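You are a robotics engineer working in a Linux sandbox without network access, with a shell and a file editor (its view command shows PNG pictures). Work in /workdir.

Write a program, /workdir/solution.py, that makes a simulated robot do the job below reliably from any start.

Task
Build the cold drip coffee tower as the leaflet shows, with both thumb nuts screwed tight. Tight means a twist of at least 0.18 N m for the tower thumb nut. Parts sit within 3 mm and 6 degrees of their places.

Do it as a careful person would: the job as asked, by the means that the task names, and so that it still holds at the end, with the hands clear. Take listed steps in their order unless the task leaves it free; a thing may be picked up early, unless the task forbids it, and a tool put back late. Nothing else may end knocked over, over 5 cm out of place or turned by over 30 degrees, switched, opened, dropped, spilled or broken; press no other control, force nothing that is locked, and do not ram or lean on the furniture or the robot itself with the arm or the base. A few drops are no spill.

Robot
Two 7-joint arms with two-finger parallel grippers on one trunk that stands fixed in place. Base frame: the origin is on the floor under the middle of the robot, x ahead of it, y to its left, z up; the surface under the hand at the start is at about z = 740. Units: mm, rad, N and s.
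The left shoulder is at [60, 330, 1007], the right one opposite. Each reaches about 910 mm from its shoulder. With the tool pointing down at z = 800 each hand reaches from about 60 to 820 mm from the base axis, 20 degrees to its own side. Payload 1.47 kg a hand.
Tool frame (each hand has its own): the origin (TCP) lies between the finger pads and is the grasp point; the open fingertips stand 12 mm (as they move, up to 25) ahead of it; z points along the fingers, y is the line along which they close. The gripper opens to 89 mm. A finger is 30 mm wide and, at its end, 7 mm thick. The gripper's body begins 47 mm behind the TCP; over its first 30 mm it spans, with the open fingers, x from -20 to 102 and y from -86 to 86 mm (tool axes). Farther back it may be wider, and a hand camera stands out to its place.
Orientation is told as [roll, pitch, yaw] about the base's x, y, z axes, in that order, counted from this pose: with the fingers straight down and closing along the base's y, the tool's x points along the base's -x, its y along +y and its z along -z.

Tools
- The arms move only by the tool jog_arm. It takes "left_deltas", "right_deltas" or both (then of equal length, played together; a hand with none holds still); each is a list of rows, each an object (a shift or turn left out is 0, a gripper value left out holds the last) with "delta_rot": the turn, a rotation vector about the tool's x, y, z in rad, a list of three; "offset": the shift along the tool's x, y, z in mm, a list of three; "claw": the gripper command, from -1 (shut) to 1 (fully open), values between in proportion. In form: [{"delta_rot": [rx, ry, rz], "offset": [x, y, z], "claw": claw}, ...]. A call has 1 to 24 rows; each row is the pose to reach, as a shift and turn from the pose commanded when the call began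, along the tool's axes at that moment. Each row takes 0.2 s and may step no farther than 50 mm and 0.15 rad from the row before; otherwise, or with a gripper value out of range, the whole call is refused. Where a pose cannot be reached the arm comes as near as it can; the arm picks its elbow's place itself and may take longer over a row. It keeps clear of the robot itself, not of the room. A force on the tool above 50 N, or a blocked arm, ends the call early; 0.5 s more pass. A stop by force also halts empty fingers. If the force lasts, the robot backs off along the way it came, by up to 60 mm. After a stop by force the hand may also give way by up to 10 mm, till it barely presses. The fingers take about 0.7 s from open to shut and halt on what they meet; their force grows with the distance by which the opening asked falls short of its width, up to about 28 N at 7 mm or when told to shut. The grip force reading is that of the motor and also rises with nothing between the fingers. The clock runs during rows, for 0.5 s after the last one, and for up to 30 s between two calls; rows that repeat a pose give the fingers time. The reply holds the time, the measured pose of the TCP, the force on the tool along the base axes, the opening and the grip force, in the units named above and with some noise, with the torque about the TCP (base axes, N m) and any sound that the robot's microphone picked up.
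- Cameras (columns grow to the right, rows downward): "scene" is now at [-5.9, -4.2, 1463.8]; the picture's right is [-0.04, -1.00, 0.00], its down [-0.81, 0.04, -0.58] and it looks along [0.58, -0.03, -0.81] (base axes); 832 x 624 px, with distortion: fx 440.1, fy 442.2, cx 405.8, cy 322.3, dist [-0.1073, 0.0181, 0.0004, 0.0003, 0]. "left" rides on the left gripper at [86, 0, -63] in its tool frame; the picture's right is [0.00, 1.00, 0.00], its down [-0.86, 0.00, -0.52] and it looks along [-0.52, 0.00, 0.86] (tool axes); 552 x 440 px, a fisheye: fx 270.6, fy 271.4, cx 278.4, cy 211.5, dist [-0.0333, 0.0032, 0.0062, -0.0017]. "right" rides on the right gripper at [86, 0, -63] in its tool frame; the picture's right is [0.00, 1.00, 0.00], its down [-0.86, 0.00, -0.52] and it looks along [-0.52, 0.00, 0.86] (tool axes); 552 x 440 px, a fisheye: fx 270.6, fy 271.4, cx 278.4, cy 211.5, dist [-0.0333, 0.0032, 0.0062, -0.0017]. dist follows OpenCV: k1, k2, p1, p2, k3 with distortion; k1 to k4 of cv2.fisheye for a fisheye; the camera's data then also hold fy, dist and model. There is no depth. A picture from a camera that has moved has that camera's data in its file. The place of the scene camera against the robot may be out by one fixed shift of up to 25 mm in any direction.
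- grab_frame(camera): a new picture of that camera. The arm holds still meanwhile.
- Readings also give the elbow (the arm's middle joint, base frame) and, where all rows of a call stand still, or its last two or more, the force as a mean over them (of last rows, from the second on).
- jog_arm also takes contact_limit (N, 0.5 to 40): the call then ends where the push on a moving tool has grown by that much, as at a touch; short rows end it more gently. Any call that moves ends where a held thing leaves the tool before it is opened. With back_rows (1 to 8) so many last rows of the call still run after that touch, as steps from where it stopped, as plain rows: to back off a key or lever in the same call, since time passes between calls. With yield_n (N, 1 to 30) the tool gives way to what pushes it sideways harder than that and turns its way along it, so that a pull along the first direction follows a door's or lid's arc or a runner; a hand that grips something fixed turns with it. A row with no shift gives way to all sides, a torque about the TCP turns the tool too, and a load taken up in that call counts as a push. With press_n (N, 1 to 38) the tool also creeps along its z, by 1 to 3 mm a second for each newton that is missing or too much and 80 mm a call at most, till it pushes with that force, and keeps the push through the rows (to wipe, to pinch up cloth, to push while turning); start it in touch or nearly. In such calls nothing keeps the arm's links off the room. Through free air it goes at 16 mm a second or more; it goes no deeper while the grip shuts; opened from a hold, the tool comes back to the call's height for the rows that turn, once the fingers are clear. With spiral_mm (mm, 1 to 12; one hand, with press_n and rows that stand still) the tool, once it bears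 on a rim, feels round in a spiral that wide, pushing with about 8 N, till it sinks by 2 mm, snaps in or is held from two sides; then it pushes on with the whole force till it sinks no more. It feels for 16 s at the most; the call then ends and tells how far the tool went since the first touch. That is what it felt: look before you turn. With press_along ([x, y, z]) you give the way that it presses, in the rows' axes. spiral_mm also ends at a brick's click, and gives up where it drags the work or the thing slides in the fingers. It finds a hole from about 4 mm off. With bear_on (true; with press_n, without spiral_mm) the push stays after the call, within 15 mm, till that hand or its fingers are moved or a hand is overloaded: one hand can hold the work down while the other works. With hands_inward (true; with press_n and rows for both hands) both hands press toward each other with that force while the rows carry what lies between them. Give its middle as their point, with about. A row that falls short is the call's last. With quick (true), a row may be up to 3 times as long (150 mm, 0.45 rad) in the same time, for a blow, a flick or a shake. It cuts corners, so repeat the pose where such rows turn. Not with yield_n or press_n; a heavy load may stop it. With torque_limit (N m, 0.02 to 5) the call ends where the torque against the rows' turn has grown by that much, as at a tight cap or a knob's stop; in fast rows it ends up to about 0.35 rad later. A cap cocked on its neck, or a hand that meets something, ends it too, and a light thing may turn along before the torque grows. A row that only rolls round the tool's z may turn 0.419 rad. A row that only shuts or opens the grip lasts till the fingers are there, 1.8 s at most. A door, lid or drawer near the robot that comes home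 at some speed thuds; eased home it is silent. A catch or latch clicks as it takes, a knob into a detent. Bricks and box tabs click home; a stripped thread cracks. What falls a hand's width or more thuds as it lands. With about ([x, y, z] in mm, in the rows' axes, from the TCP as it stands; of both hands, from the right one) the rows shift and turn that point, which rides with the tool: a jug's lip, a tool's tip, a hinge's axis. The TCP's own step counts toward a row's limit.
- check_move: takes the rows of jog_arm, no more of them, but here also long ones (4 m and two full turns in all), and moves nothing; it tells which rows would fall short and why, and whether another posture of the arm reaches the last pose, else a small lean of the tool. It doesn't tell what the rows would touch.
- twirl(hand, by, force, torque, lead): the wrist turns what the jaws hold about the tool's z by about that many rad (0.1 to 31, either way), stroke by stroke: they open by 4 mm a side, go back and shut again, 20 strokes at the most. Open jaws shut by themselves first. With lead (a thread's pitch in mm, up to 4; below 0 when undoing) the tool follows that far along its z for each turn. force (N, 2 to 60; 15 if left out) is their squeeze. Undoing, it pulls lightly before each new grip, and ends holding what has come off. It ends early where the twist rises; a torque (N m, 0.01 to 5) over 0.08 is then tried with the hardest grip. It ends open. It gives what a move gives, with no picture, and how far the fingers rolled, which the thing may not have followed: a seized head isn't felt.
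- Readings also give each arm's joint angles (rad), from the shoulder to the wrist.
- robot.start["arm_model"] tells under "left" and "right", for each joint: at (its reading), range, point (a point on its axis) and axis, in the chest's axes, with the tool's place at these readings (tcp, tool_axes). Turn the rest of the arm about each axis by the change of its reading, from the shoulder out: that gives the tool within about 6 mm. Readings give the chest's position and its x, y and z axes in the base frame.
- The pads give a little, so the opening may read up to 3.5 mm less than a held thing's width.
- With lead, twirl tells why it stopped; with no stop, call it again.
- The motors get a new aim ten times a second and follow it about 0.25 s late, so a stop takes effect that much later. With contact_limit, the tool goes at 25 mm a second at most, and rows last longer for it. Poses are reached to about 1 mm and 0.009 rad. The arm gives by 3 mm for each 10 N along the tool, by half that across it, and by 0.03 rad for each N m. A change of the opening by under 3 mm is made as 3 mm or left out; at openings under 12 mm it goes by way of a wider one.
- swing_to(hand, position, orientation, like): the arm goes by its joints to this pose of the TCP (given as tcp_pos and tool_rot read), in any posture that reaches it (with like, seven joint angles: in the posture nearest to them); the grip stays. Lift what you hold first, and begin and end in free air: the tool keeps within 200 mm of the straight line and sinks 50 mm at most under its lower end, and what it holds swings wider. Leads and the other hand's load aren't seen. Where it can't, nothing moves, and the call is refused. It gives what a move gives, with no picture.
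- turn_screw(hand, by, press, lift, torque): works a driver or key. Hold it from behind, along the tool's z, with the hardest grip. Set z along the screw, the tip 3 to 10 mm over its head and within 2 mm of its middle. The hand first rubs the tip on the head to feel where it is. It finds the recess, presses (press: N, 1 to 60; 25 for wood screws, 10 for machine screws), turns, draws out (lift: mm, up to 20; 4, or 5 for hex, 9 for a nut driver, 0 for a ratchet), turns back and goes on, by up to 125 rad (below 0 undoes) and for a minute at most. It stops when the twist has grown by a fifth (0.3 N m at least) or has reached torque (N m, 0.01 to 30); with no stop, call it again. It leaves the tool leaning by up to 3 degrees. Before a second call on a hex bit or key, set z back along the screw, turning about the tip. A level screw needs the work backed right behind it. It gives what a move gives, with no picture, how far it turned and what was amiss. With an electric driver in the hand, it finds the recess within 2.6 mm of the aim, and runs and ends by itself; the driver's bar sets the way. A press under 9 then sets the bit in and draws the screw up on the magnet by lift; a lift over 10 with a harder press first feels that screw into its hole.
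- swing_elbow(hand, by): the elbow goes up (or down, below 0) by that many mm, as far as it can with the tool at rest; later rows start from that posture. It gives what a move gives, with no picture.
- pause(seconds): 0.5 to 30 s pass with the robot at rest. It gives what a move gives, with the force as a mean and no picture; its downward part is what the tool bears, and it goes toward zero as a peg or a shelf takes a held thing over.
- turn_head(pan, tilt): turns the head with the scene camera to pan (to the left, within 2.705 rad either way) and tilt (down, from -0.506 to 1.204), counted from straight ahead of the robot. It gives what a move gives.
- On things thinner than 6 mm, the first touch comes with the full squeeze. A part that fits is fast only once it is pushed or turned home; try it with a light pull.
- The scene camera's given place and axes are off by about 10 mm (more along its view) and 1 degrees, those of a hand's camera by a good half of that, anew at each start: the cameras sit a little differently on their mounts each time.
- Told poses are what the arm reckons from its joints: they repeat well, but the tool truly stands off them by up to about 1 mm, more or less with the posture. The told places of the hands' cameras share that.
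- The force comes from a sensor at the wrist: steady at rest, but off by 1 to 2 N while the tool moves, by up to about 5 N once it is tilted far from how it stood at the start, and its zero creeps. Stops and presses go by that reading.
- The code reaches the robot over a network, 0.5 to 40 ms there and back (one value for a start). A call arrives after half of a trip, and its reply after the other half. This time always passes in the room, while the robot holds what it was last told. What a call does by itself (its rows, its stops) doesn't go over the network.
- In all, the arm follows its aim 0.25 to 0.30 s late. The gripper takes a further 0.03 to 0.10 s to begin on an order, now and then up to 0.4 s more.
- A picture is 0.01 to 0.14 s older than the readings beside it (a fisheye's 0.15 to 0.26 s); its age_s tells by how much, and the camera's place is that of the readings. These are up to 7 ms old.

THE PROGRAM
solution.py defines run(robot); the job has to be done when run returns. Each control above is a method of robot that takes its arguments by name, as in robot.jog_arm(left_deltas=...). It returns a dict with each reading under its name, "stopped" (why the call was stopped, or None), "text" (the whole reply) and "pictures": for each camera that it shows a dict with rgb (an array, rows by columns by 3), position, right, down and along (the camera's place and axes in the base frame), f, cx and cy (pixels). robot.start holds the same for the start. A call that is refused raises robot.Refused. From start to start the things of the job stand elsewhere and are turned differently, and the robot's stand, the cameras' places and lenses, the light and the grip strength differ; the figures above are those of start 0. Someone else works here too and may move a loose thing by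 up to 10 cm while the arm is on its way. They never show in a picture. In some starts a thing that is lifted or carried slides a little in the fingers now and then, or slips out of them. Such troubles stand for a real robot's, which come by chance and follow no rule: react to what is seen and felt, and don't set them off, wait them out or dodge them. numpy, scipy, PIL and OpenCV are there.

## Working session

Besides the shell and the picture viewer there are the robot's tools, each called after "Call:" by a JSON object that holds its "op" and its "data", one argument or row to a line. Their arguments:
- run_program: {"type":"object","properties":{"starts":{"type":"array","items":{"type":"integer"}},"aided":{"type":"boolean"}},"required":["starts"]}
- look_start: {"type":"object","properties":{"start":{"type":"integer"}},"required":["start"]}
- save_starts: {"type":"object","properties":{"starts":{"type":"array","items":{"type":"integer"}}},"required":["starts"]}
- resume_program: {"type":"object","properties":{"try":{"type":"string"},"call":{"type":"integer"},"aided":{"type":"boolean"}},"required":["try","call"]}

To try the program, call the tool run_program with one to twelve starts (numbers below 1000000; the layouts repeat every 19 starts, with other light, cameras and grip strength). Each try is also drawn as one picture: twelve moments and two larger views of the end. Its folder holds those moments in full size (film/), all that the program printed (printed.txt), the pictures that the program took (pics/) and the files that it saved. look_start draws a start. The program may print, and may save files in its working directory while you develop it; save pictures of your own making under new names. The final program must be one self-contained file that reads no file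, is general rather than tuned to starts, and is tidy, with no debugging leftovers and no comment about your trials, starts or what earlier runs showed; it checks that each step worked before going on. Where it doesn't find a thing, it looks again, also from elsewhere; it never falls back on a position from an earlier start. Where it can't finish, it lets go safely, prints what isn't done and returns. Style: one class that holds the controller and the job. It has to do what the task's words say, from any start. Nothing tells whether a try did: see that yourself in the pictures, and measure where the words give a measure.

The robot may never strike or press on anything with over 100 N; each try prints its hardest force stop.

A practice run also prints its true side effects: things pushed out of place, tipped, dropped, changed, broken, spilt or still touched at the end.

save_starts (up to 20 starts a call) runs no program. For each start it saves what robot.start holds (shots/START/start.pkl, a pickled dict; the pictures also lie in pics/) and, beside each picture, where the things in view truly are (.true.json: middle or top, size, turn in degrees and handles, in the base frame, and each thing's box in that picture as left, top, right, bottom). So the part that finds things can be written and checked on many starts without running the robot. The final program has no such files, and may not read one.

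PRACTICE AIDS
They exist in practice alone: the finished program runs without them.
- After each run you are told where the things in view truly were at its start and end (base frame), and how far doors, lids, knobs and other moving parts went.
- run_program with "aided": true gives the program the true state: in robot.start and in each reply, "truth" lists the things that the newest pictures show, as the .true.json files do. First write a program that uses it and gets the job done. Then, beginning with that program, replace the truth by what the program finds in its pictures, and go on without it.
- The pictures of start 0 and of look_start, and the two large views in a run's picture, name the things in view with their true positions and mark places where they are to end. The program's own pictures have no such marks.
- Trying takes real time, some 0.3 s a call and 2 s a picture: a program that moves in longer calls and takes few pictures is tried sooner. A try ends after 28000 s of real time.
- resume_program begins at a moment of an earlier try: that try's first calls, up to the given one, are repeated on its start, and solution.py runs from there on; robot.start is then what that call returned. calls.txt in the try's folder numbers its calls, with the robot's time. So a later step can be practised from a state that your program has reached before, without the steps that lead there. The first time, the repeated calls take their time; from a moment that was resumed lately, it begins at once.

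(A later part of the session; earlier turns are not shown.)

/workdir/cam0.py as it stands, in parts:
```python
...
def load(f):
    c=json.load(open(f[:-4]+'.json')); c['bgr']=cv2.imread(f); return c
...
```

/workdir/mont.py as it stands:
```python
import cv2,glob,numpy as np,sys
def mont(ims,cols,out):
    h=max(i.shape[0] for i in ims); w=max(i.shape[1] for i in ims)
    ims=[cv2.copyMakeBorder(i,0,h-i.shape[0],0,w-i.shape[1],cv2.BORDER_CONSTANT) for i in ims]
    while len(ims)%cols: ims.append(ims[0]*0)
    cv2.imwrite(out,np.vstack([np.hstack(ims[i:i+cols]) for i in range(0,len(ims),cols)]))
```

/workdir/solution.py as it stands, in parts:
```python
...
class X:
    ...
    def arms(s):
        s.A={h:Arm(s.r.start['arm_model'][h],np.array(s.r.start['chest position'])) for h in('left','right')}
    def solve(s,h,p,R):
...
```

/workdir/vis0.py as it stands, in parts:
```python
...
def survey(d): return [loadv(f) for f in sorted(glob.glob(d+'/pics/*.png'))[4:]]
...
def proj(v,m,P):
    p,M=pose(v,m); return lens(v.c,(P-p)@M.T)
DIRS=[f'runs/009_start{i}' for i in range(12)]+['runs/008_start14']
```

View /tmp/a.png

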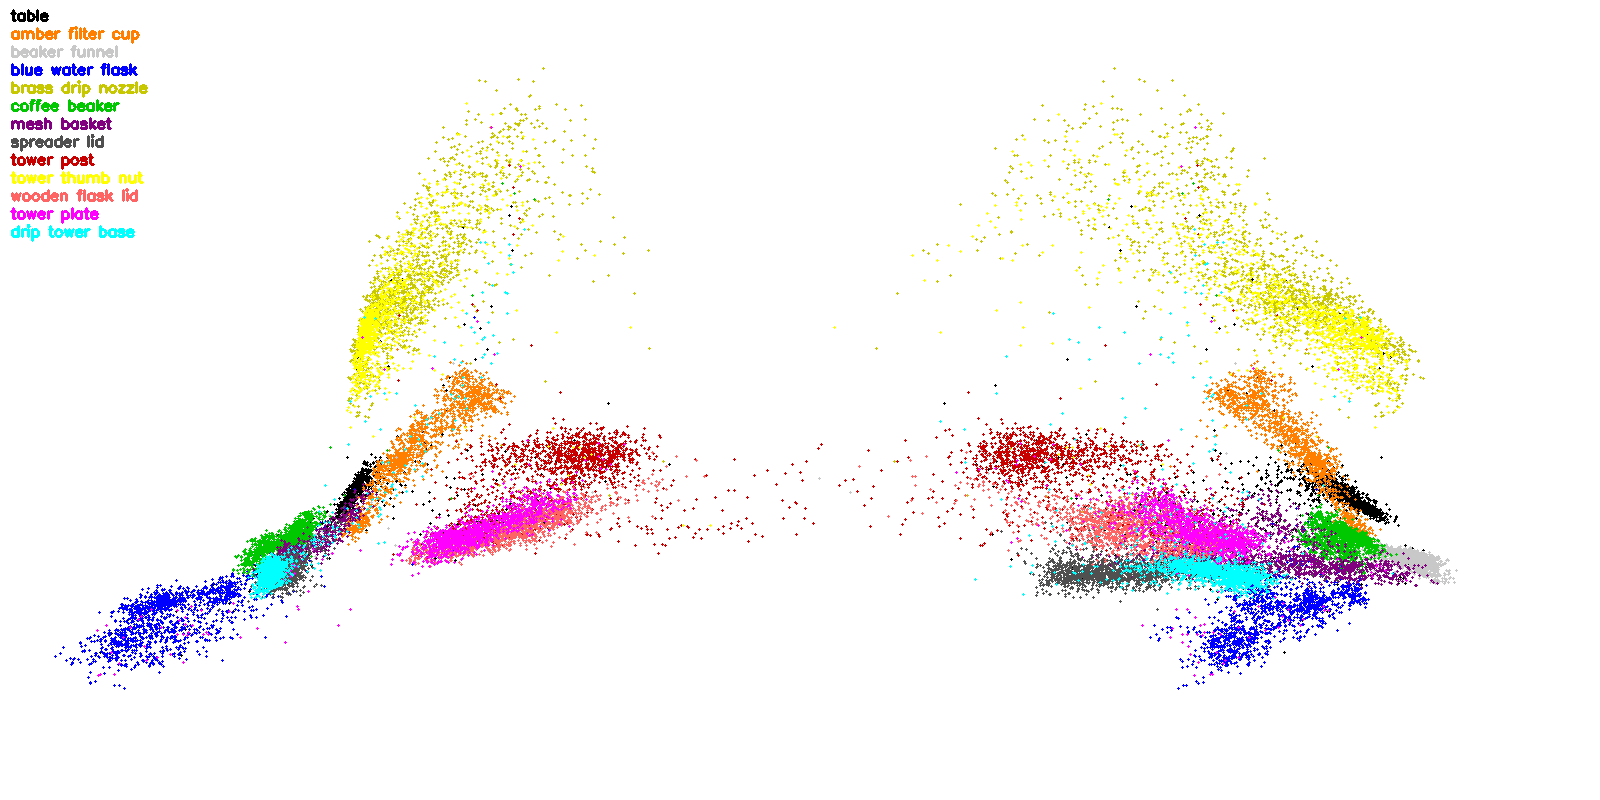

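```bash
cd /workdir
cat > t5.py <<'E'
from vis0 import *
from mont import mont
import pickle
out=pickle.load(open('/tmp/mounts.pkl','rb'))
yy,xx=np.mgrid[:440,:552]
MASK=((np.hypot(xx-278,yy-212)<270)&((yy<225)|((yy<330)&(abs(xx-278)<75)))).astype(np.float32)
def ortho(d,c,yaw,z,hx,hy,sc=4):
    V=survey(d); a,b=np.meshgrid(np.arange(-hx,hx,1/sc),np.arange(-hy,hy,1/sc))
    P=np.stack([c[0]+a*np.cos(yaw)-b*np.sin(yaw),c[1]+a*np.sin(yaw)+b*np.cos(yaw),a*0+z],-1); acc=0;W=0
    for v in V:
        uv=proj(v,out[d,v.hand],P).astype(np.float32); w=cv2.remap(MASK,uv[...,0],uv[...,1],1)[...,None]*(400/np.linalg.norm(v.p0-P[0,0]))**4
        acc=acc+w*cv2.remap(v.rgb,uv[...,0],uv[...,1],cv2.INTER_CUBIC); W=W+w
    im=(acc/np.maximum(W,1e-6))[...,::-1].astype(np.uint8).copy()
    for g in range(-200,200,10):
        cv2.line(im,((g+hx)*sc,0),((g+hx)*sc,14 if g%50==0 else 6),(255,0,0)); cv2.line(im,(0,(g+hy)*sc),(14 if g%50==0 else 6,(g+hy)*sc),(255,0,0))
    return im
d=DIRS[0]
mont([ortho(d,(483,-293),-np.pi/2,762,125,60),ortho(d,(585,215),-np.pi/2,752,125,60),ortho(d,(509,-47),np.radians(-96),760,125,60),ortho(d,(658,-241),np.radians(-81),750,125,60)],2,'/tmp/a.png')
# nominal mount
for d in DIRS[:3]:
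  L=json.load(open(d+'/truth.json'))['log']; V=survey(d); Mc=np.array([[0,1,0],[-0.8553,0,-0.5182],[-0.5182,0,0.8553]])
  print(np.mean([(v.M0.T@Mc).T@(v.p0-l[3]) for v,l in zip(V,L)],0))
E
python3 t5.py
```

```text
[ 86.08  -0.07 -62.59]
[ 86.19   0.15 -62.75]
[ 86.07   0.13 -62.71]
```

View /tmp/a.png

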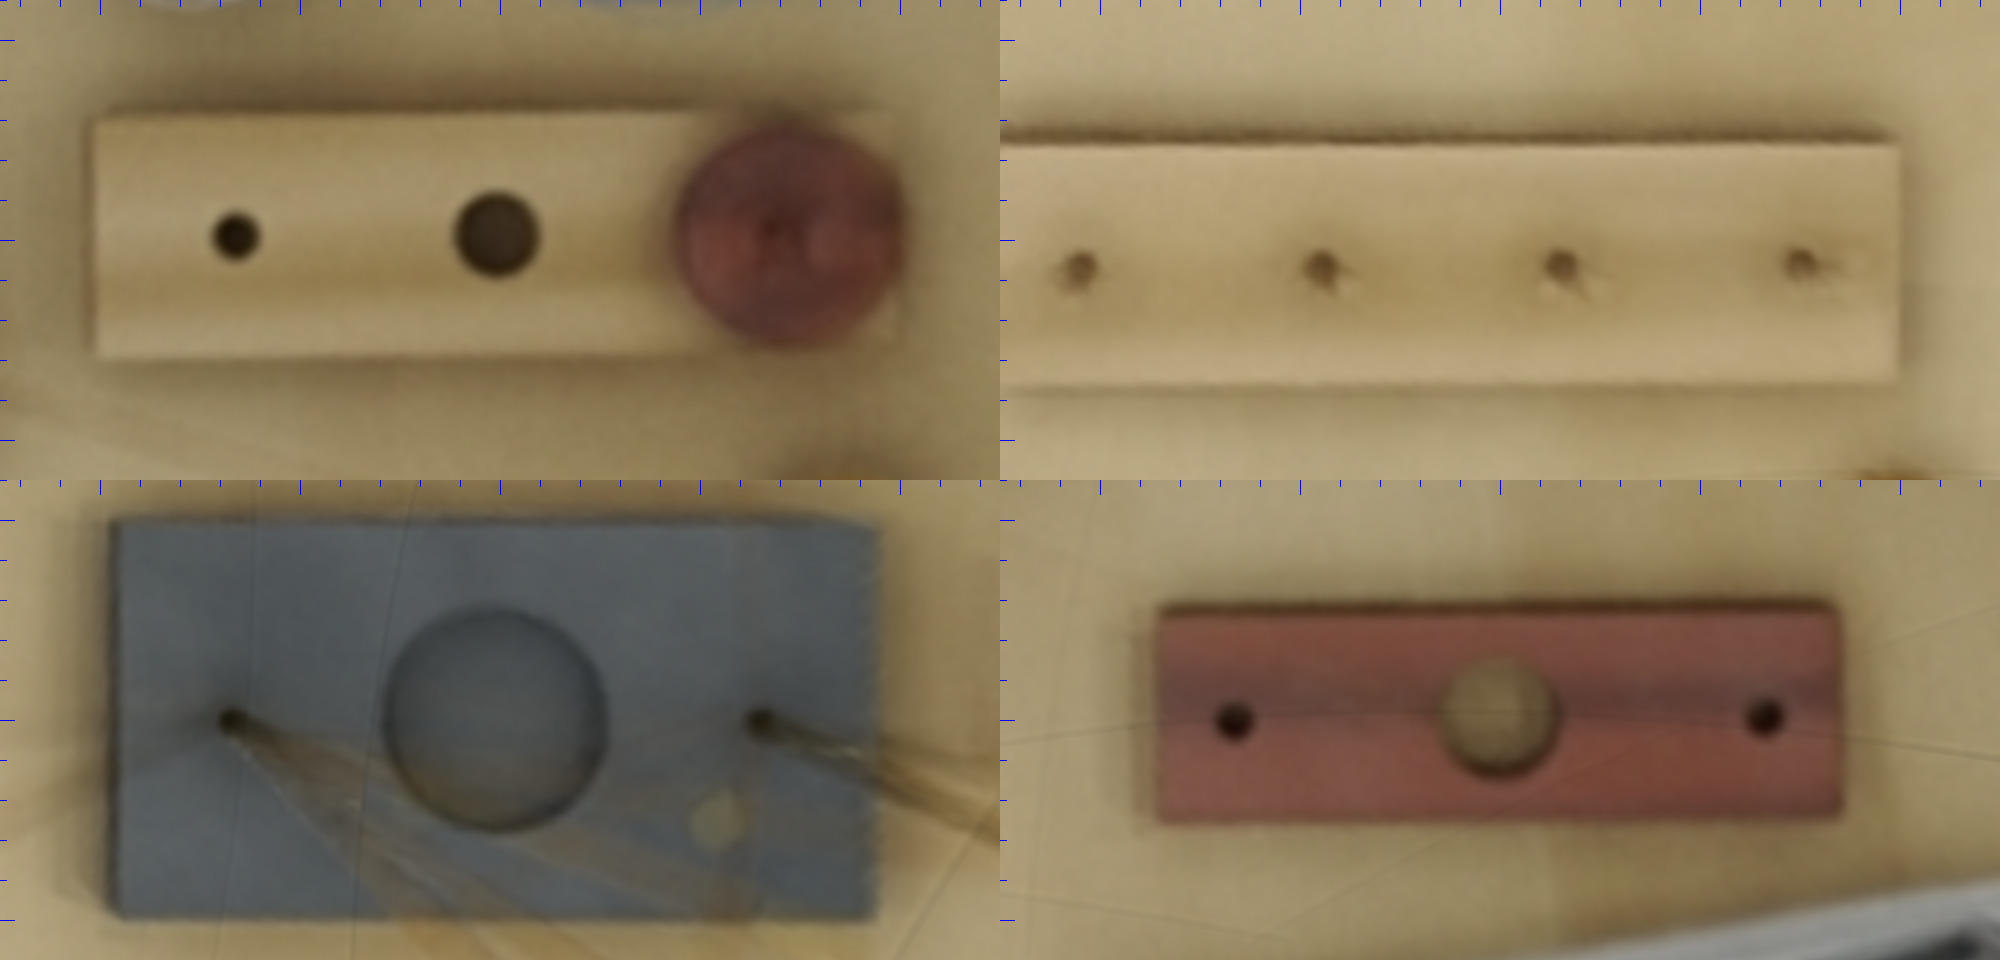

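```bash
mkdir -p /workdir/src; cd /workdir
cat > src/00_head.py <<'E'
"""Builds the cold drip coffee tower in the order of its leaflet.

The hand cameras are calibrated on a survey of the table. Every part is then found by its colour
and outline, gripped in a way that suits both its spot and its seat, measured in the hand, and
lowered into the seat under a force limit. Units: mm, rad, N.
"""
import itertools
from types import SimpleNamespace as Record

import cv2
import numpy as np
from scipy import ndimage
from scipy.optimize import least_squares
from scipy.spatial.transform import Rotation

UP = np.array([0.0, 0.0, 1.0])
SIDE = {"left": 1, "right": -1}
TOOL_DOWN = np.diag([-1.0, 1.0, -1.0])
CAMERA_PLACE = np.array([86.1, 0.0, -62.7])
CAMERA_AXES = Rotation.from_matrix([[0, 1, 0], [-0.8553, 0, -0.5182], [-0.5182, 0, 0.8553]]).as_matrix()
ROD_X, ROD_TOP, SLAB = 66.0, 204.0, 20.0


def cylinder(radius, z0, z1, x=0.0):
    """A solid as centre, half sizes and a flag for being round."""
    return [x, 0.0, (z0 + z1) / 2, radius, radius, (z1 - z0) / 2, 1.0]


def box(x0, x1, y0, y1, z0, z1):
    return [(x0 + x1) / 2, (y0 + y1) / 2, (z0 + z1) / 2, abs(x1 - x0) / 2, abs(y1 - y0) / 2, abs(z1 - z0) / 2, 0.0]


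def shape(colour, count, solids, holes=(), rests=(), band=None, plug=0.0):
    """A kind of thing, with its origin under its middle.

    holes: rims as (x, z, radius). rests: tilts in degrees, besides upright, at which it can lie.
    band: radius and heights of the wall that the fingers take. plug: how deep it enters its seat.
    """
    solids = np.array(solids)
    return Record(colour=colour, count=count, solids=solids, holes=holes, rests=rests, band=band, plug=plug,
                  height=(solids[:, 2] + solids[:, 5]).max(), radius=np.hypot(solids[:, 3], solids[:, 4] * (1 - solids[:, 6])).max())


SHAPES = {
    "base": shape("slate", 1, [box(-95, 95, -50, 50, 0, SLAB)] + [cylinder(4, SLAB, ROD_TOP, x) for x in (-ROD_X, ROD_X)],
                  [(0, SLAB, 28)]),
    "plate": shape("red", 2, [box(-85, 85, -26, 26, 0, 10)], [(-ROD_X, 10, 5), (0, 10, 15.5), (ROD_X, 10, 5)], band=(26, 0, 10)),
    "block": shape("table", 1, [box(-100, 100, -30, 30, 0, 22)], [(-65, 22, 6), (0, 22, 10.5)]),
    "rack": shape("table", 1, [box(-115, 115, -30, 30, 0, 12)] + [cylinder(4, 12, 32, x) for x in (-90, -30, 30, 90)]),
    "flask": shape("blue", 1, [cylinder(10, 0, 10), cylinder(27, 10, 62)], [(0, 62, 25)], (32, 72, 90, 180), (27, 10, 62), 10),
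    "funnel": shape("white", 1, [cylinder(24, 0, 5), cylinder(27, 5, 15)], [], (), (27, 5, 15), 5),
    "spreader": shape("black", 1, [cylinder(19, 0, 6), cylinder(24, 6, 16)], [], (), (24, 6, 16), 6),
    "basket": shape("steel", 1, [cylinder(21, 0, 25), cylinder(24, 25, 37)], [(0, 37, 20)], (83, 180), (24, 25, 37), 25),
    "beaker": shape("glass", 1, [cylinder(27, 0, 55)], [(0, 55, 25)], (90,), (27, 0, 55), 5),
    "nozzle": shape("brass", 1, [cylinder(3.5, 0, 8), cylinder(14.5, 8, 17), cylinder(19, 17, 33)], [(0, 33, 11)],
                    (38, 64, 90, 180), (19, 17, 33), 17),
    "nut": shape("brass", 2, [cylinder(13, 0, 14)], [(0, 14, 5)], (90,), (13, 0, 14)),
    "cup": shape("amber", 1, [cylinder(14.5, 0, 8), cylinder(24, 8, 42)], [(0, 42, 22)], (40, 90, 180), (24, 8, 42), 8),
    "lid": shape("red", 1, [cylinder(24, 0, 6), cylinder(27, 6, 13), cylinder(8, 13, 27)], [], (), (8, 13, 27), 6),
    "post": shape("red", 4, [cylinder(10, 0, 75)], [(0, 0, 5), (0, 75, 5)], (90,), (10, 0, 75)),
}

# Colours as (log red/green, log green/blue, log green) less those of the table top.
# Each entry is a stretch from one such colour to another, and the spread around it.
COLOURS = {
    "table": [((-0.02, -0.10, 0.12), (0.07, 0.17, -0.55), (0.018, 0.035, 0.10))],
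    "red": [((0.13, -0.21, -0.45), (0.45, -0.03, -1.00), (0.05, 0.06, 0.20)),
            ((0.30, 0.15, -0.80), (0.54, 0.17, -1.55), (0.07, 0.08, 0.22))],
    "brass": [((0.02, 0.58, 0.05), (0.30, 1.30, -0.90), (0.07, 0.17, 0.28))],
    "amber": [((0.09, 0.11, -0.13), (0.27, 0.46, -0.46), (0.025, 0.06, 0.08)),
              ((0.02, -0.12, 0.03), (0.09, 0.10, -0.13), (0.015, 0.04, 0.07))],
    "blue": [((-0.24, -0.35, -0.05), (-0.48, -0.58, -0.50), (0.06, 0.08, 0.16))],
    "glass": [((-0.08, -0.11, 0.02), (-0.19, -0.20, -0.10), (0.017, 0.04, 0.08))],
    "white": [((-0.11, -0.21, 0.17), (-0.125, -0.26, 0.34), (0.015, 0.03, 0.07))],
    "steel": [((-0.13, -0.27, 0.10), (-0.12, -0.23, -0.60), (0.02, 0.04, 0.10))],
    "slate": [((-0.17, -0.32, -0.40), (-0.16, -0.28, -0.70), (0.017, 0.035, 0.10))],
    "black": [((-0.15, -0.30, -0.80), (-0.14, -0.28, -1.25), (0.022, 0.04, 0.12))],
}
COLOUR_INDEX = {name: i for i, name in enumerate(COLOURS)}


class Trouble(Exception):
    """A step did not work out as planned."""


class ColdDripTower:
    """The controller and the job."""

    def __init__(self, robot):
        self.robot = robot
        self.reading = robot.start
        self.table = 740.0
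        self.mount = {hand: np.zeros(6) for hand in SIDE}
        self.things = []
        self.masks = {}

E
cat > src/10_geom.py <<'E'
    # ------------------------------------------------------------------ solids

    @staticmethod
    def turn(vector):
        return Rotation.from_rotvec(vector).as_matrix()

    @classmethod
    def attitude(cls, yaw, tilt=0.0, roll=0.0):
        """Tool axes with the camera looking toward yaw; a positive tilt leans the fingers that way too."""
        return cls.turn(UP * yaw) @ cls.turn([roll, 0, 0]) @ cls.turn([0, -tilt, 0]) @ TOOL_DOWN

    @staticmethod
    def thing(kind, p, R):
        return Record(kind=kind, solids=SHAPES[kind].solids, p=np.array(p, float), R=np.array(R, float), seated=False)

    @staticmethod
    def middle(thing):
        return thing.p + thing.R[:, 2] * SHAPES[thing.kind].solids[0 if thing.kind in ("base", "rack") else slice(None), 2].max() \
            if thing.kind in ("base", "rack") else thing.p + thing.R[:, 2] * SHAPES[thing.kind].height / 2

    @staticmethod
    def fingertip(opening):
        """How far the fingertips stand ahead of the TCP."""
        return np.sqrt(55 ** 2 - (opening / 2 - 8.1) ** 2) - 29.2

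    @classmethod
    def gripper(cls, opening):
        """The hand as boxes in the tool frame."""
        tip, gap = cls.fingertip(opening), opening / 2
        solids = [box(-24, 33, -53, 53, -80, -47), box(-34, 37, -52, 52, -150, -80), box(-40, 40, -42, 52, -200, -150),
                  box(-58, -34, -17, 17, -121, -83), box(75, 111, -14, 14, -99, -66)]
        solids += [box(x, x + 10, -7, 7, z - 18, z) for x, z in zip((37, 47, 57, 67), (-108, -102, -95, -89))]
        for s in (-1, 1):
            solids += [box(-15, 15, s * gap, s * (gap + 7), tip - 10, tip),
                       box(-15, 15, s * gap, s * (gap + 13), tip - 44, tip - 10),
                       box(-16, 16, s * min(gap, 16 + 0.3 * gap), s * (gap + 19), -47, tip - 43),
                       box(-8, 8, s * (gap + 10), s * (gap + 32), tip - 70, tip - 54),
                       box(-8, 8, s * (gap + 10), s * (gap + 45), tip - 95, tip - 68)]
        return np.array(solids)

    @staticmethod
    def gather(bodies):
        """Centres, axes, half sizes and roundness of all solids of these bodies, in the base frame."""
        if not bodies:
            return np.zeros((0, 3)), np.zeros((0, 3, 3)), np.zeros((0, 3)), np.zeros(0, bool)
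        solids = np.vstack([b.solids for b in bodies])
        return (np.vstack([b.solids[:, :3] @ b.R.T + b.p for b in bodies]),
                np.vstack([np.broadcast_to(b.R, (len(b.solids), 3, 3)) for b in bodies]), solids[:, 3:6], solids[:, 6] > 0)

    @classmethod
    def distance(cls, points, bodies, beyond=60.0):
        """Signed distance of points from the nearest of the bodies, capped at beyond."""
        flat = points.reshape(-1, 3)
        best = np.full(len(flat), beyond)
        low, high = flat.min(0), flat.max(0)
        for centre, axes, half, is_round in zip(*cls.gather(bodies)):
            extent = np.abs(axes) @ half + beyond
            if (centre + extent < low).any() or (centre - extent > high).any():
                continue
            near = np.flatnonzero((np.abs(flat - centre) < extent).all(1))
            q = np.abs((flat[near] - centre) @ axes)
            q = np.c_[np.hypot(q[:, 0], q[:, 1]), q[:, 2]] - half[1:] if is_round else q - half
            best[near] = np.minimum(best[near], np.linalg.norm(np.maximum(q, 0), axis=1) + np.minimum(q.max(1), 0))
        return best.reshape(points.shape[:-1])

    @classmethod
    def hidden(cls, eye, points, bodies, grow):
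        """Which points lie behind one of the bodies, each grown by that much, as seen from the eye."""
        centre, axes, half, is_round = cls.gather(bodies)
        if not len(points) or not len(centre):
            return np.zeros(len(points), bool)
        ray = points.mean(0) - eye
        along = np.clip((centre - eye) @ ray / (ray @ ray), 0, 1)
        spread = np.linalg.norm(points - points.mean(0), axis=1).max() + abs(grow)
        near = np.linalg.norm(eye + along[:, None] * ray - centre, axis=1) < np.linalg.norm(half, axis=1) + spread
        axes, half, is_round = axes[near], half[near, None] + grow, is_round[near, None]
        o = (eye - centre[near])[:, None] @ axes
        d = (points - eye) @ axes + 1e-9
        first, second = (-half - o) / d, (half - o) / d
        enter, leave = np.minimum(first, second).max(2), np.maximum(first, second).min(2)
        a, b = (d[..., :2] ** 2).sum(2), (o * d)[..., :2].sum(2)
        root = np.sqrt(np.maximum(b * b - a * ((o[..., :2] ** 2).sum(2) - half[..., 0] ** 2), 0))
        enter = np.where(is_round, np.maximum(enter, (-b - root) / a), enter)
        leave = np.where(is_round, np.minimum(leave, (-b + root) / a), leave)
        return ((enter < leave) & (enter < 1) & (leave > 0)).any(0)

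    @classmethod
    def skin(cls, solids, step):
        """Points about that far apart on the surfaces of solids."""
        points = []
        for *centre, hx, hy, hz, is_round in solids:
            x, y, z = (np.linspace(-h, h, int(np.ceil(2 * h / step)) + 1) for h in (hx, hy, hz))
            if is_round:
                angle = np.linspace(0, 2 * np.pi, max(8, int(2 * np.pi * hx / step)), endpoint=False)
                grid = np.array([(hx * np.cos(a), hx * np.sin(a), h) for a in angle for h in z])
            else:
                grid = np.array(list(itertools.product(x, y, z)))
                grid = grid[np.isclose(np.abs(grid), [hx, hy, hz]).any(1)]
            points.append(grid + centre)
        points = np.vstack(points)
        return points[cls.distance(points, [Record(solids=solids, p=np.zeros(3), R=np.eye(3))]) > -1]

    @classmethod
    def outline(cls, thing, eye, step):
        """Points and tangents along those edges and flanks of a thing that it shows to the eye."""
        local = thing.R.T @ (eye - thing.p)
        lines, rims = [], list(SHAPES[thing.kind].holes)
        for *centre, hx, hy, hz, is_round in thing.solids:
            centre, half = np.array(centre), np.array([hx, hy, hz])
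            if is_round:
                if hx > 4:
                    rims += [(centre[0], centre[2] + s * hz, hx) for s in (-1, 1)]
                x, y = local[:2] - centre[:2]
                if np.hypot(x, y) > 1.2 * hx:
                    for a in np.arctan2(y, x) + np.array([-1, 1]) * np.arccos(hx / np.hypot(x, y)):
                        lines.append((centre + [hx * np.cos(a), hx * np.sin(a), 0], UP, hz))
            else:
                for axis, s, t in itertools.product(range(3), (-1, 1), (-1, 1)):
                    lines.append((centre + half * np.roll([0, s, t], axis), np.eye(3)[axis], half[axis]))
        points, tangents = [], []
        for centre, direction, half in lines:
            n = max(1, int(2 * half / step))
            points.append(centre + np.outer((np.arange(n) + 0.5) / n * 2 - 1, direction) * max(half - 1.5, 0))
            tangents.append(np.tile(direction, (n, 1)))
        for x, z, radius in rims:
            a = np.linspace(0, 2 * np.pi, max(12, int(2 * np.pi * radius / step)), endpoint=False)
            points.append(np.c_[x + radius * np.cos(a), radius * np.sin(a), np.full(len(a), z)])
            tangents.append(np.c_[-np.sin(a), np.cos(a), 0 * a])
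        points, tangents = np.vstack(points) @ thing.R.T + thing.p, np.vstack(tangents) @ thing.R.T
        shown = ~cls.hidden(eye, points, [thing], -0.2)
        return points[shown], tangents[shown]

E
python3 - <<'E'
import re
s=open('/workdir/src/10_geom.py').read()
a=s.index("    @staticmethod\n    def middle"); b=s.index("    @staticmethod\n    def fingertip")
s=s[:a]+'''    @staticmethod
    def middle(thing):
        return thing.p + thing.R[:, 2] * SHAPES[thing.kind].height / 2

'''+s[b:]
open('/workdir/src/10_geom.py','w').write(s)
E
cat > src/20_camera.py <<'E'
    # ------------------------------------------------------------------ cameras

    def view(self, hand, picture, opening):
        """A hand camera's picture with all that is needed to measure in it."""
        told = Rotation.from_matrix([picture["right"], picture["down"], picture["along"]]).as_matrix()
        tool = told.T @ CAMERA_AXES
        fingers = Record(solids=self.gripper(opening)[[0] + list(range(9, 19))], R=tool,
                         p=np.array(picture["position"]) - tool @ CAMERA_PLACE)
        view = Record(hand=hand, opening=opening, rgb=np.asarray(picture["rgb"], np.uint8), told=told, fingers=fingers,
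                      told_eye=np.array(picture["position"], float), dist=picture["dist"], colours=None,
                      focal=np.array([picture["f"], picture["fy"]]), centre=np.array([picture["cx"], picture["cy"]]))
        view.smooth = cv2.GaussianBlur(view.rgb.astype(np.float32), (0, 0), 0.6)
        view.grain = self.edge_field(cv2.GaussianBlur(view.smooth, (0, 0), 0.8), 3.0)
        self.aim(view, self.mount[hand])
        return view

    def aim(self, view, mount):
        """Sets the camera's true place and axes: the told ones, corrected by how it sits on its mount."""
        view.eye = view.told_eye + view.told.T @ mount[3:]
        view.axes = self.turn(mount[:3]) @ view.told

    @staticmethod
    def lens(view, angle):
        k, a = view.dist, angle * angle
        return 1 + a * (k[0] + a * (k[1] + a * (k[2] + a * k[3])))

    def project(self, view, points):
        local = (points - view.eye.astype(points.dtype)) @ view.axes.T.astype(points.dtype)
        radius = np.hypot(local[..., 0], local[..., 1]) + 1e-6
        angle = np.minimum(np.arctan2(radius, local[..., 2]), 1.4)
        return local[..., :2] * (angle * self.lens(view, angle) / radius)[..., None] * view.focal + view.centre

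    def rays(self, view, pixels):
        """Unit directions through pixels, in the camera's axes."""
        flat = (pixels - view.centre) / view.focal
        angle = radius = np.linalg.norm(flat, axis=-1, keepdims=True) + 1e-9
        for _ in range(6):
            angle = radius / self.lens(view, angle)
        return np.concatenate([flat * np.sin(angle) / radius, np.cos(angle)], -1)

    @staticmethod
    def sample(image, pixels):
        """The image's values at pixels given as rows by columns by two; zero outside it."""
        pixels = pixels.astype(np.float32)
        if image.ndim == 2 or image.shape[2] <= 4:
            return cv2.remap(image, pixels, None, cv2.INTER_LINEAR)
        return np.dstack([cv2.remap(image[..., i:i + 4], pixels, None, cv2.INTER_LINEAR) for i in range(0, image.shape[2], 4)])

    @staticmethod
    def in_picture(view, pixels):
        size = np.array(view.rgb.shape[1::-1])
        return (pixels > 5).all(-1) & (pixels < size - 6).all(-1) & (np.linalg.norm(pixels - size / 2, axis=-1) < 0.485 * size[0])

    def free_pixels(self, view):
        """One where the picture shows the room, zero where it shows the hand or nothing."""
        rows, columns = view.rgb.shape[:2]
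        pixels = np.stack(np.meshgrid(np.arange(1.5, columns, 4), np.arange(1.5, rows, 4)), -1)
        far = view.eye + 400 * self.rays(view, pixels).reshape(-1, 3) @ view.axes
        free = self.in_picture(view, pixels) & ~self.hidden(view.eye, far, [view.fingers], 4.0).reshape(pixels.shape[:2])
        return cv2.resize(free.astype(np.float32), (columns, rows), interpolation=cv2.INTER_NEAREST)

    @staticmethod
    def edge_field(image, faint):
        """Edge direction as a doubled angle's cosine and sine, fading to zero on edges weaker than faint."""
        gx, gy = (cv2.Sobel(image, cv2.CV_32F, *order, scale=1 / 8) for order in ((1, 0), (0, 1)))
        xx, yy, xy = (gx * gx).sum(2), (gy * gy).sum(2), (gx * gy).sum(2)
        return np.dstack([xx - yy, 2 * xy]) / (xx + yy + faint ** 2)[..., None]

    def colours(self, view):
        """For each pixel the chance of each named colour, and a last channel for the pixel being usable."""
        if view.colours is None:
            log = np.log(view.smooth + 8)
            tone = np.dstack([log[..., 0] - log[..., 1], log[..., 1] - log[..., 2], log[..., 1]])
            free = self.free_pixels(view)
            x, y = np.meshgrid(np.arange(320, 760, 4.0), np.arange(-560, 460, 4.0))
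            pixels = self.project(view, np.dstack([x, y, np.full_like(x, self.table)]))
            top = self.sample(tone, pixels)[self.sample(free, pixels) > 0.99]
            warm = top[(top[:, 0] > 0.03) & (top[:, 0] < 0.3) & (top[:, 1] > 0.13) & (top[:, 1] < 0.6)]
            tone -= np.median(warm if len(warm) > 100 else tone[free > 0], axis=0)
            chances = np.zeros(tone.shape[:2] + (len(COLOURS),), np.float32)
            for i, stretches in enumerate(COLOURS.values()):
                for start, end, spread in np.float32(stretches):
                    span, offset = (end - start) / spread, (tone - start) / spread
                    offset -= np.clip(offset @ span / (span @ span), 0, 1)[..., None] * span
                    weight = 1 / (spread.prod() * (1 + np.linalg.norm(span) / 2.5))
                    chances[..., i] += weight * (1 + (offset ** 2).sum(2) / 8) ** -5.5
            chances *= (free / (chances.sum(2) + 0.3))[..., None]
            view.colours = np.dstack([chances, free])
        return view.colours

    def normals(self, view, points, tangents):
        """The pixels of edge points and the unit normals of the edge there."""
        pixels = self.project(view, points)
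        along = self.project(view, points + 0.1 * tangents) - pixels
        return pixels, along[:, ::-1] * [1, -1] / (np.linalg.norm(along, axis=1, keepdims=True) + 1e-9)

    def find_edges(self, image, pixels, normals, reach):
        """How far along its normal each pixel has an edge, and how much that edge is to be trusted."""
        steps = np.arange(-reach - 1, reach + 1.01, 0.5)
        line = pixels[:, None] + steps[:, None] * normals[:, None]
        beside = (normals[:, ::-1] * [1, -1])[:, None]
        profile = sum(self.sample(image, line + s * beside) for s in (-1, 0, 1)) / 3
        slope = np.linalg.norm(profile[:, 2:] - profile[:, :-2], axis=2)
        before, here, after, steps = slope[:, :-2], slope[:, 1:-1], slope[:, 2:], steps[2:-2]
        merit = ((here >= before) & (here > after)) * here / (here + 12) * np.exp(-0.5 * (steps / reach) ** 2)
        pick = np.arange(len(pixels)), merit.argmax(1)
        before, here, after = before[pick], here[pick], after[pick]
        offset = steps[pick[1]] + np.clip(0.25 * (before - after) / np.minimum(before - 2 * here + after, -1e-6), -0.25, 0.25)
        return offset, (merit[pick] > 0) * here ** 2 / (here ** 2 + 6.0 ** 2)

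    def calibrate(self, hand, views):
        """Finds how a camera sits on its mount from features that its views share and from the open fingertips."""
        sift, found = cv2.SIFT_create(1500, contrastThreshold=0.015), []
        for view in views:
            rows, columns = np.indices(view.rgb.shape[:2])
            mask = self.in_picture(view, np.dstack([columns, rows])) & ((rows < 225) | ((rows < 330) & (abs(columns - view.centre[0]) < 75)))
            keys, marks = sift.detectAndCompute(cv2.cvtColor(view.rgb, cv2.COLOR_RGB2GRAY), mask.astype(np.uint8))
            found.append((self.rays(view, np.array([key.pt for key in keys]) - 0.25), marks))
        pairs = [(i, j, found[i][0][a.queryIdx], found[j][0][a.trainIdx])
                 for i, j in itertools.combinations(range(len(views)), 2)
                 for a, b in cv2.BFMatcher().knnMatch(found[i][1], found[j][1], k=2) if a.distance < 0.75 * b.distance]
        first, second, ray_a, ray_b = map(np.array, zip(*pairs))
        told_eyes, told = np.array([v.told_eye for v in views]), np.array([v.told for v in views])

        def mismatch(mount):
            eyes, axes = told_eyes + mount[3:] @ told, self.turn(mount[:3]) @ told
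            a, b = (ray_a[:, None] @ axes[first])[:, 0], (ray_b[:, None] @ axes[second])[:, 0]
            between = eyes[second] - eyes[first]
            scale = np.sqrt((np.cross(a, between) ** 2 + np.cross(b, between) ** 2).sum(1))
            return np.r_[(np.cross(a, b) * between).sum(1) / scale * views[0].focal[0], mount[:3] / 0.03, mount[3:] / 15]

        def solve(errors, mount, scale):
            return least_squares(errors, mount, loss="cauchy", f_scale=scale, x_scale=[0.003] * 3 + [1] * 3).x

        mount = np.zeros(6)
        for scale in (4, 1.5, 0.5):
            mount = solve(mismatch, mount, scale)

        view = views[0]
        still = np.median([v.smooth for v in views], axis=0)
        points, tangents = self.fingertip_edges(view.opening)
        points, tangents = points @ view.fingers.R.T + view.fingers.p, tangents @ view.fingers.R.T
        for reach in (9, 4, 2):
            self.aim(view, mount)
            pixels, normals = self.normals(view, points, tangents)
            offset, trust = self.find_edges(still, pixels, normals, reach)

            def with_fingers(trial):
                self.aim(view, trial)
                miss = trust * (((self.project(view, points) - pixels) * normals).sum(1) - offset)
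                return np.r_[mismatch(trial), np.tile(miss / (reach / 2), 12)]

            mount = solve(with_fingers, mount, 0.5)
        self.mount[hand] = mount
        for view in views:
            self.aim(view, mount)

    @classmethod
    def fingertip_edges(cls, opening):
        """Points and tangents, in the tool frame, along the outer edge and the end of each finger."""
        tip, gap = cls.fingertip(opening), opening / 2
        edges = []
        for s in (-1, 1):
            edges += [((FX, s * (gap + FT), tip - z), (0, 0, 1)) for z in np.linspace(2, 8, 7)]
            edges += [((FX, s * (gap + y), tip + FZ), (0, 1, 0)) for y in np.linspace(3, 6, 7)]
        return np.array(edges).transpose(1, 0, 2)

E
cat > dev.py <<'E'
import glob,json,pickle,time,sys,os
src=''.join(open(f).read() for f in sorted(glob.glob('/workdir/src/*.py')))
exec(compile(src,'/tmp/all.py','exec')); open('/tmp/all.py','w').write(src)
from mont import mont
np.set_printoptions(precision=2,suppress=True,linewidth=200)
class Fake:
    def __init__(s,st): s.start=pickle.load(open(f'/workdir/shots/{st%19}/start.pkl','rb'))
def pic(f):
    c=json.load(open(f[:-4]+'.json')); c['rgb']=cv2.imread(f)[...,::-1].copy(); return f.split('_')[-1][:-4],c
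DIRS=[f'runs/009_start{i}' for i in range(12)]+['runs/008_start14']
def load_survey(d,calib=True,skip=4,n=16):
    T=ColdDripTower(Fake(int(d.split('start')[-1])))
    V=[T.view(*pic(f),88.9) for f in sorted(glob.glob(d+'/pics/*.png'))[skip:skip+n]]
    if calib:
        for h in SIDE: T.calibrate(h,[v for v in V if v.hand==h])
    return T,V
def draw(T,v,things,sc=3,crop=None,occ=()):
    im=cv2.resize(v.rgb[...,::-1],None,fx=sc,fy=sc,interpolation=cv2.INTER_CUBIC); U=[]
    for t in things:
        P,_=T.outline(t,v.eye,3.0 if sc>1.9 else 4.0); P=P[~T.hidden(v.eye,P,[v.fingers]+[o for o in list(things)+list(occ) if o is not t],-0.2)]
        for u in (T.project(v,P)+0.5)*sc-0.5: cv2.circle(im,tuple(np.round(u*16).astype(int).tolist()),12,(0,255,0),-1,cv2.LINE_AA,4); U.append(u)
    if crop:
        c=np.mean(U,0) if U else np.array(im.shape[1::-1])/2
        im=cv2.getRectSubPix(im,(crop,crop),(float(round(c[0])),float(round(c[1]))))
    return cv2.rotate(im,cv2.ROTATE_180)
E
cat > t6.py <<'E'
import dev; from dev import *
out=pickle.load(open('/tmp/mounts.pkl','rb'))
dev.FX=15;dev.FT=7.6;dev.FZ=-1.8
for d in DIRS:
    T,V=load_survey(d,False)
    for h in SIDE:
        W=[v for v in V if v.hand==h]; v=W[0]; T.aim(v,out[d,h]); still=np.median([v.smooth for v in W],axis=0)
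        P,Tg=T.fingertip_edges(88.9); P=P@v.fingers.R.T+v.fingers.p; Tg=Tg@v.fingers.R.T
        px,n=T.normals(v,P,Tg); o,tr=T.find_edges(still,px,n,6)
        k=np.linalg.norm(v.eye-P[0])/270
        T.calibrate(h,W)
        print(d[9:],h,np.median(o.reshape(4,7),1),tr.min().round(2),np.degrees((T.mount[h]-out[d,h])[:3]),CAMERA_AXES.T@(T.mount[h]-out[d,h])[3:],end=' ')
        px,n=T.normals(v,P,Tg); o,tr=T.find_edges(still,px,n,3); print(np.median(o.reshape(4,7),1))
E
python3 t6.py
```

```text
start0 left [-0.08  2.14  0.92  2.36] 0.97 [-0.    0.04 -0.05] [ 0.39  0.35 -1.78] [ 0.01 -0.07 -0.03  0.11]
start0 right [-0.38 -3.87  2.1  -4.3 ] 0.4 [0.23 0.07 0.02] [1.12 0.52 1.76] [-0.02  0.32  0.02 -0.21]
start1 left [ 1.06 -0.78 -0.92 -1.28] 0.88 [-0.02 -0.    0.08] [-0.76  0.    1.37] [ 0.07  0.07 -0.05 -0.16]
start1 right [0.68 1.64 0.52 2.31] 0.84 [-0.02  0.04 -0.05] [-0.08  0.41 -1.02] [ 0.05 -0.26  0.02  0.14]
start2 left [ 0.33 -2.42  0.08 -2.84] 0.8 [ 0.02 -0.04  0.1 ] [-0.08 -0.07  1.83] [ 0.03  0.06 -0.08 -0.06]
start2 right [-1.4  -2.77 -0.6  -1.97] 0.58 [ 0.07 -0.05 -0.07] [ 0.32 -0.57  1.2 ] [-0.01 -0.32  0.04  0.29]
start3 left [-0.85  1.18 -0.72  1.44] 0.99 [-0.01 -0.03 -0.02] [ 0.1  -0.44 -0.88] [ 0.01  0.02 -0.07 -0.  ]
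start3 right [-0.84 -0.94 -0.3  -1.37] 0.92 [ 0.05 -0.04  0.02] [ 0.3  -0.39  0.55] [ 0.03  0.25 -0.03 -0.21]
start4 left [-0.81 -0.03 -1.32 -0.37] 0.94 [-0.05 -0.11  0.1 ] [-0.22 -0.86  0.21] [ 0.02  0.   -0.11  0.04]
start4 right [-0.58 -3.02  0.79 -3.8 ] 0.72 [0.15 0.02 0.03] [0.65 0.03 1.76] [-0.    0.32 -0.04 -0.41]
start5 left [ 0.83  2.01 -0.6   2.04] 0.89 [-0.04  0.02 -0.03] [-0.46  0.14 -0.74] [ 0.02  0.03 -0.05 -0.09]
start5 right [-0.61 -0.04  0.27  0.01] 0.96 [ 0.03  0.   -0.  ] [ 0.34 -0.07 -0.22] [ 0.06 -0.03 -0.03 -0.01]
start6 left [-0.34 -1.64 -0.19 -1.47] 0.89 [ 0.01  0.03 -0.08] [-0.01 -0.05  1.07] [ 0.04  0.05 -0.07  0.03]
start6 right [ 0.36 -1.23  0.12 -1.4 ] 0.9 [0.01 0.01 0.02] [-0.06  0.13  0.86] [ 0.05  0.05 -0.06 -0.06]
start7 left [ 0.7  -0.61 -0.86 -0.76] 0.9 [-0.08 -0.01  0.03] [-0.7  -0.06  0.86] [-0.   -0.05 -0.1  -0.06]
start7 right [-1.23 -0.34 -0.23 -0.36] 0.89 [ 0.05 -0.07 -0.  ] [ 0.4  -0.55 -0.06] [-0.04 -0.    0.04 -0.03]
start8 left [ 1.02 -0.69 -1.6  -1.05] 0.73 [-0.06 -0.03  0.08] [-0.81 -0.28  1.16] [ 0.02  0.05  0.03 -0.08]
start8 right [-2.26 -1.65 -2.55 -1.26] 0.85 [ 0.   -0.13 -0.04] [ 0.04 -1.47  0.79] [-0.13 -0.09 -0.08  0.13]
start9 left [ 0.32 -2.45  0.45 -2.34] 0.68 [ 0.04  0.04 -0.03] [0.13 0.35 1.24] [ 0.04 -0.01  0.13  0.03]
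start9 right [-1.8  -0.01 -0.99  0.23] 0.97 [ 0.02 -0.08 -0.02] [ 0.3  -0.86 -0.32] [-0.01 -0.02 -0.04  0.05]
start10 left [-1.75 -0.07 -1.58  0.47] 0.91 [ 0.02 -0.1  -0.09] [ 0.09 -0.97 -0.17] [ 0.   -0.02  0.04  0.  ]
start10 right [-2.05  0.26 -2.97 -0.23] 0.91 [-0.07 -0.13  0.05] [-0.36 -1.53  0.18] [ 0.01  0.15 -0.08 -0.07]
start11 left [ 2.62  0.62 -1.88  0.87] 0.97 [-0.26  0.03  0.02] [-1.93  0.19  0.93] [0.   0.07 0.02 0.02]
start11 right [-1.76  0.22 -0.69  0.64] 0.59 [-0.04 -0.05 -0.03] [-0.06 -0.4  -0.3 ] [ 0.08 -0.05  0.01  0.08]
start14 left [ 0.29  3.76 -3.81  4.31] 0.98 [-0.19 -0.12 -0.08] [-1.23 -1.04 -1.3 ] [ 0.03  0.07 -0.06  0.  ]
start14 right [-0.06 -1.14 -1.95 -1.23] 0.87 [-0.08 -0.08 -0.01] [-0.9  -0.7   1.59] [ 0.04  0.03 -0.07 -0.05]
```

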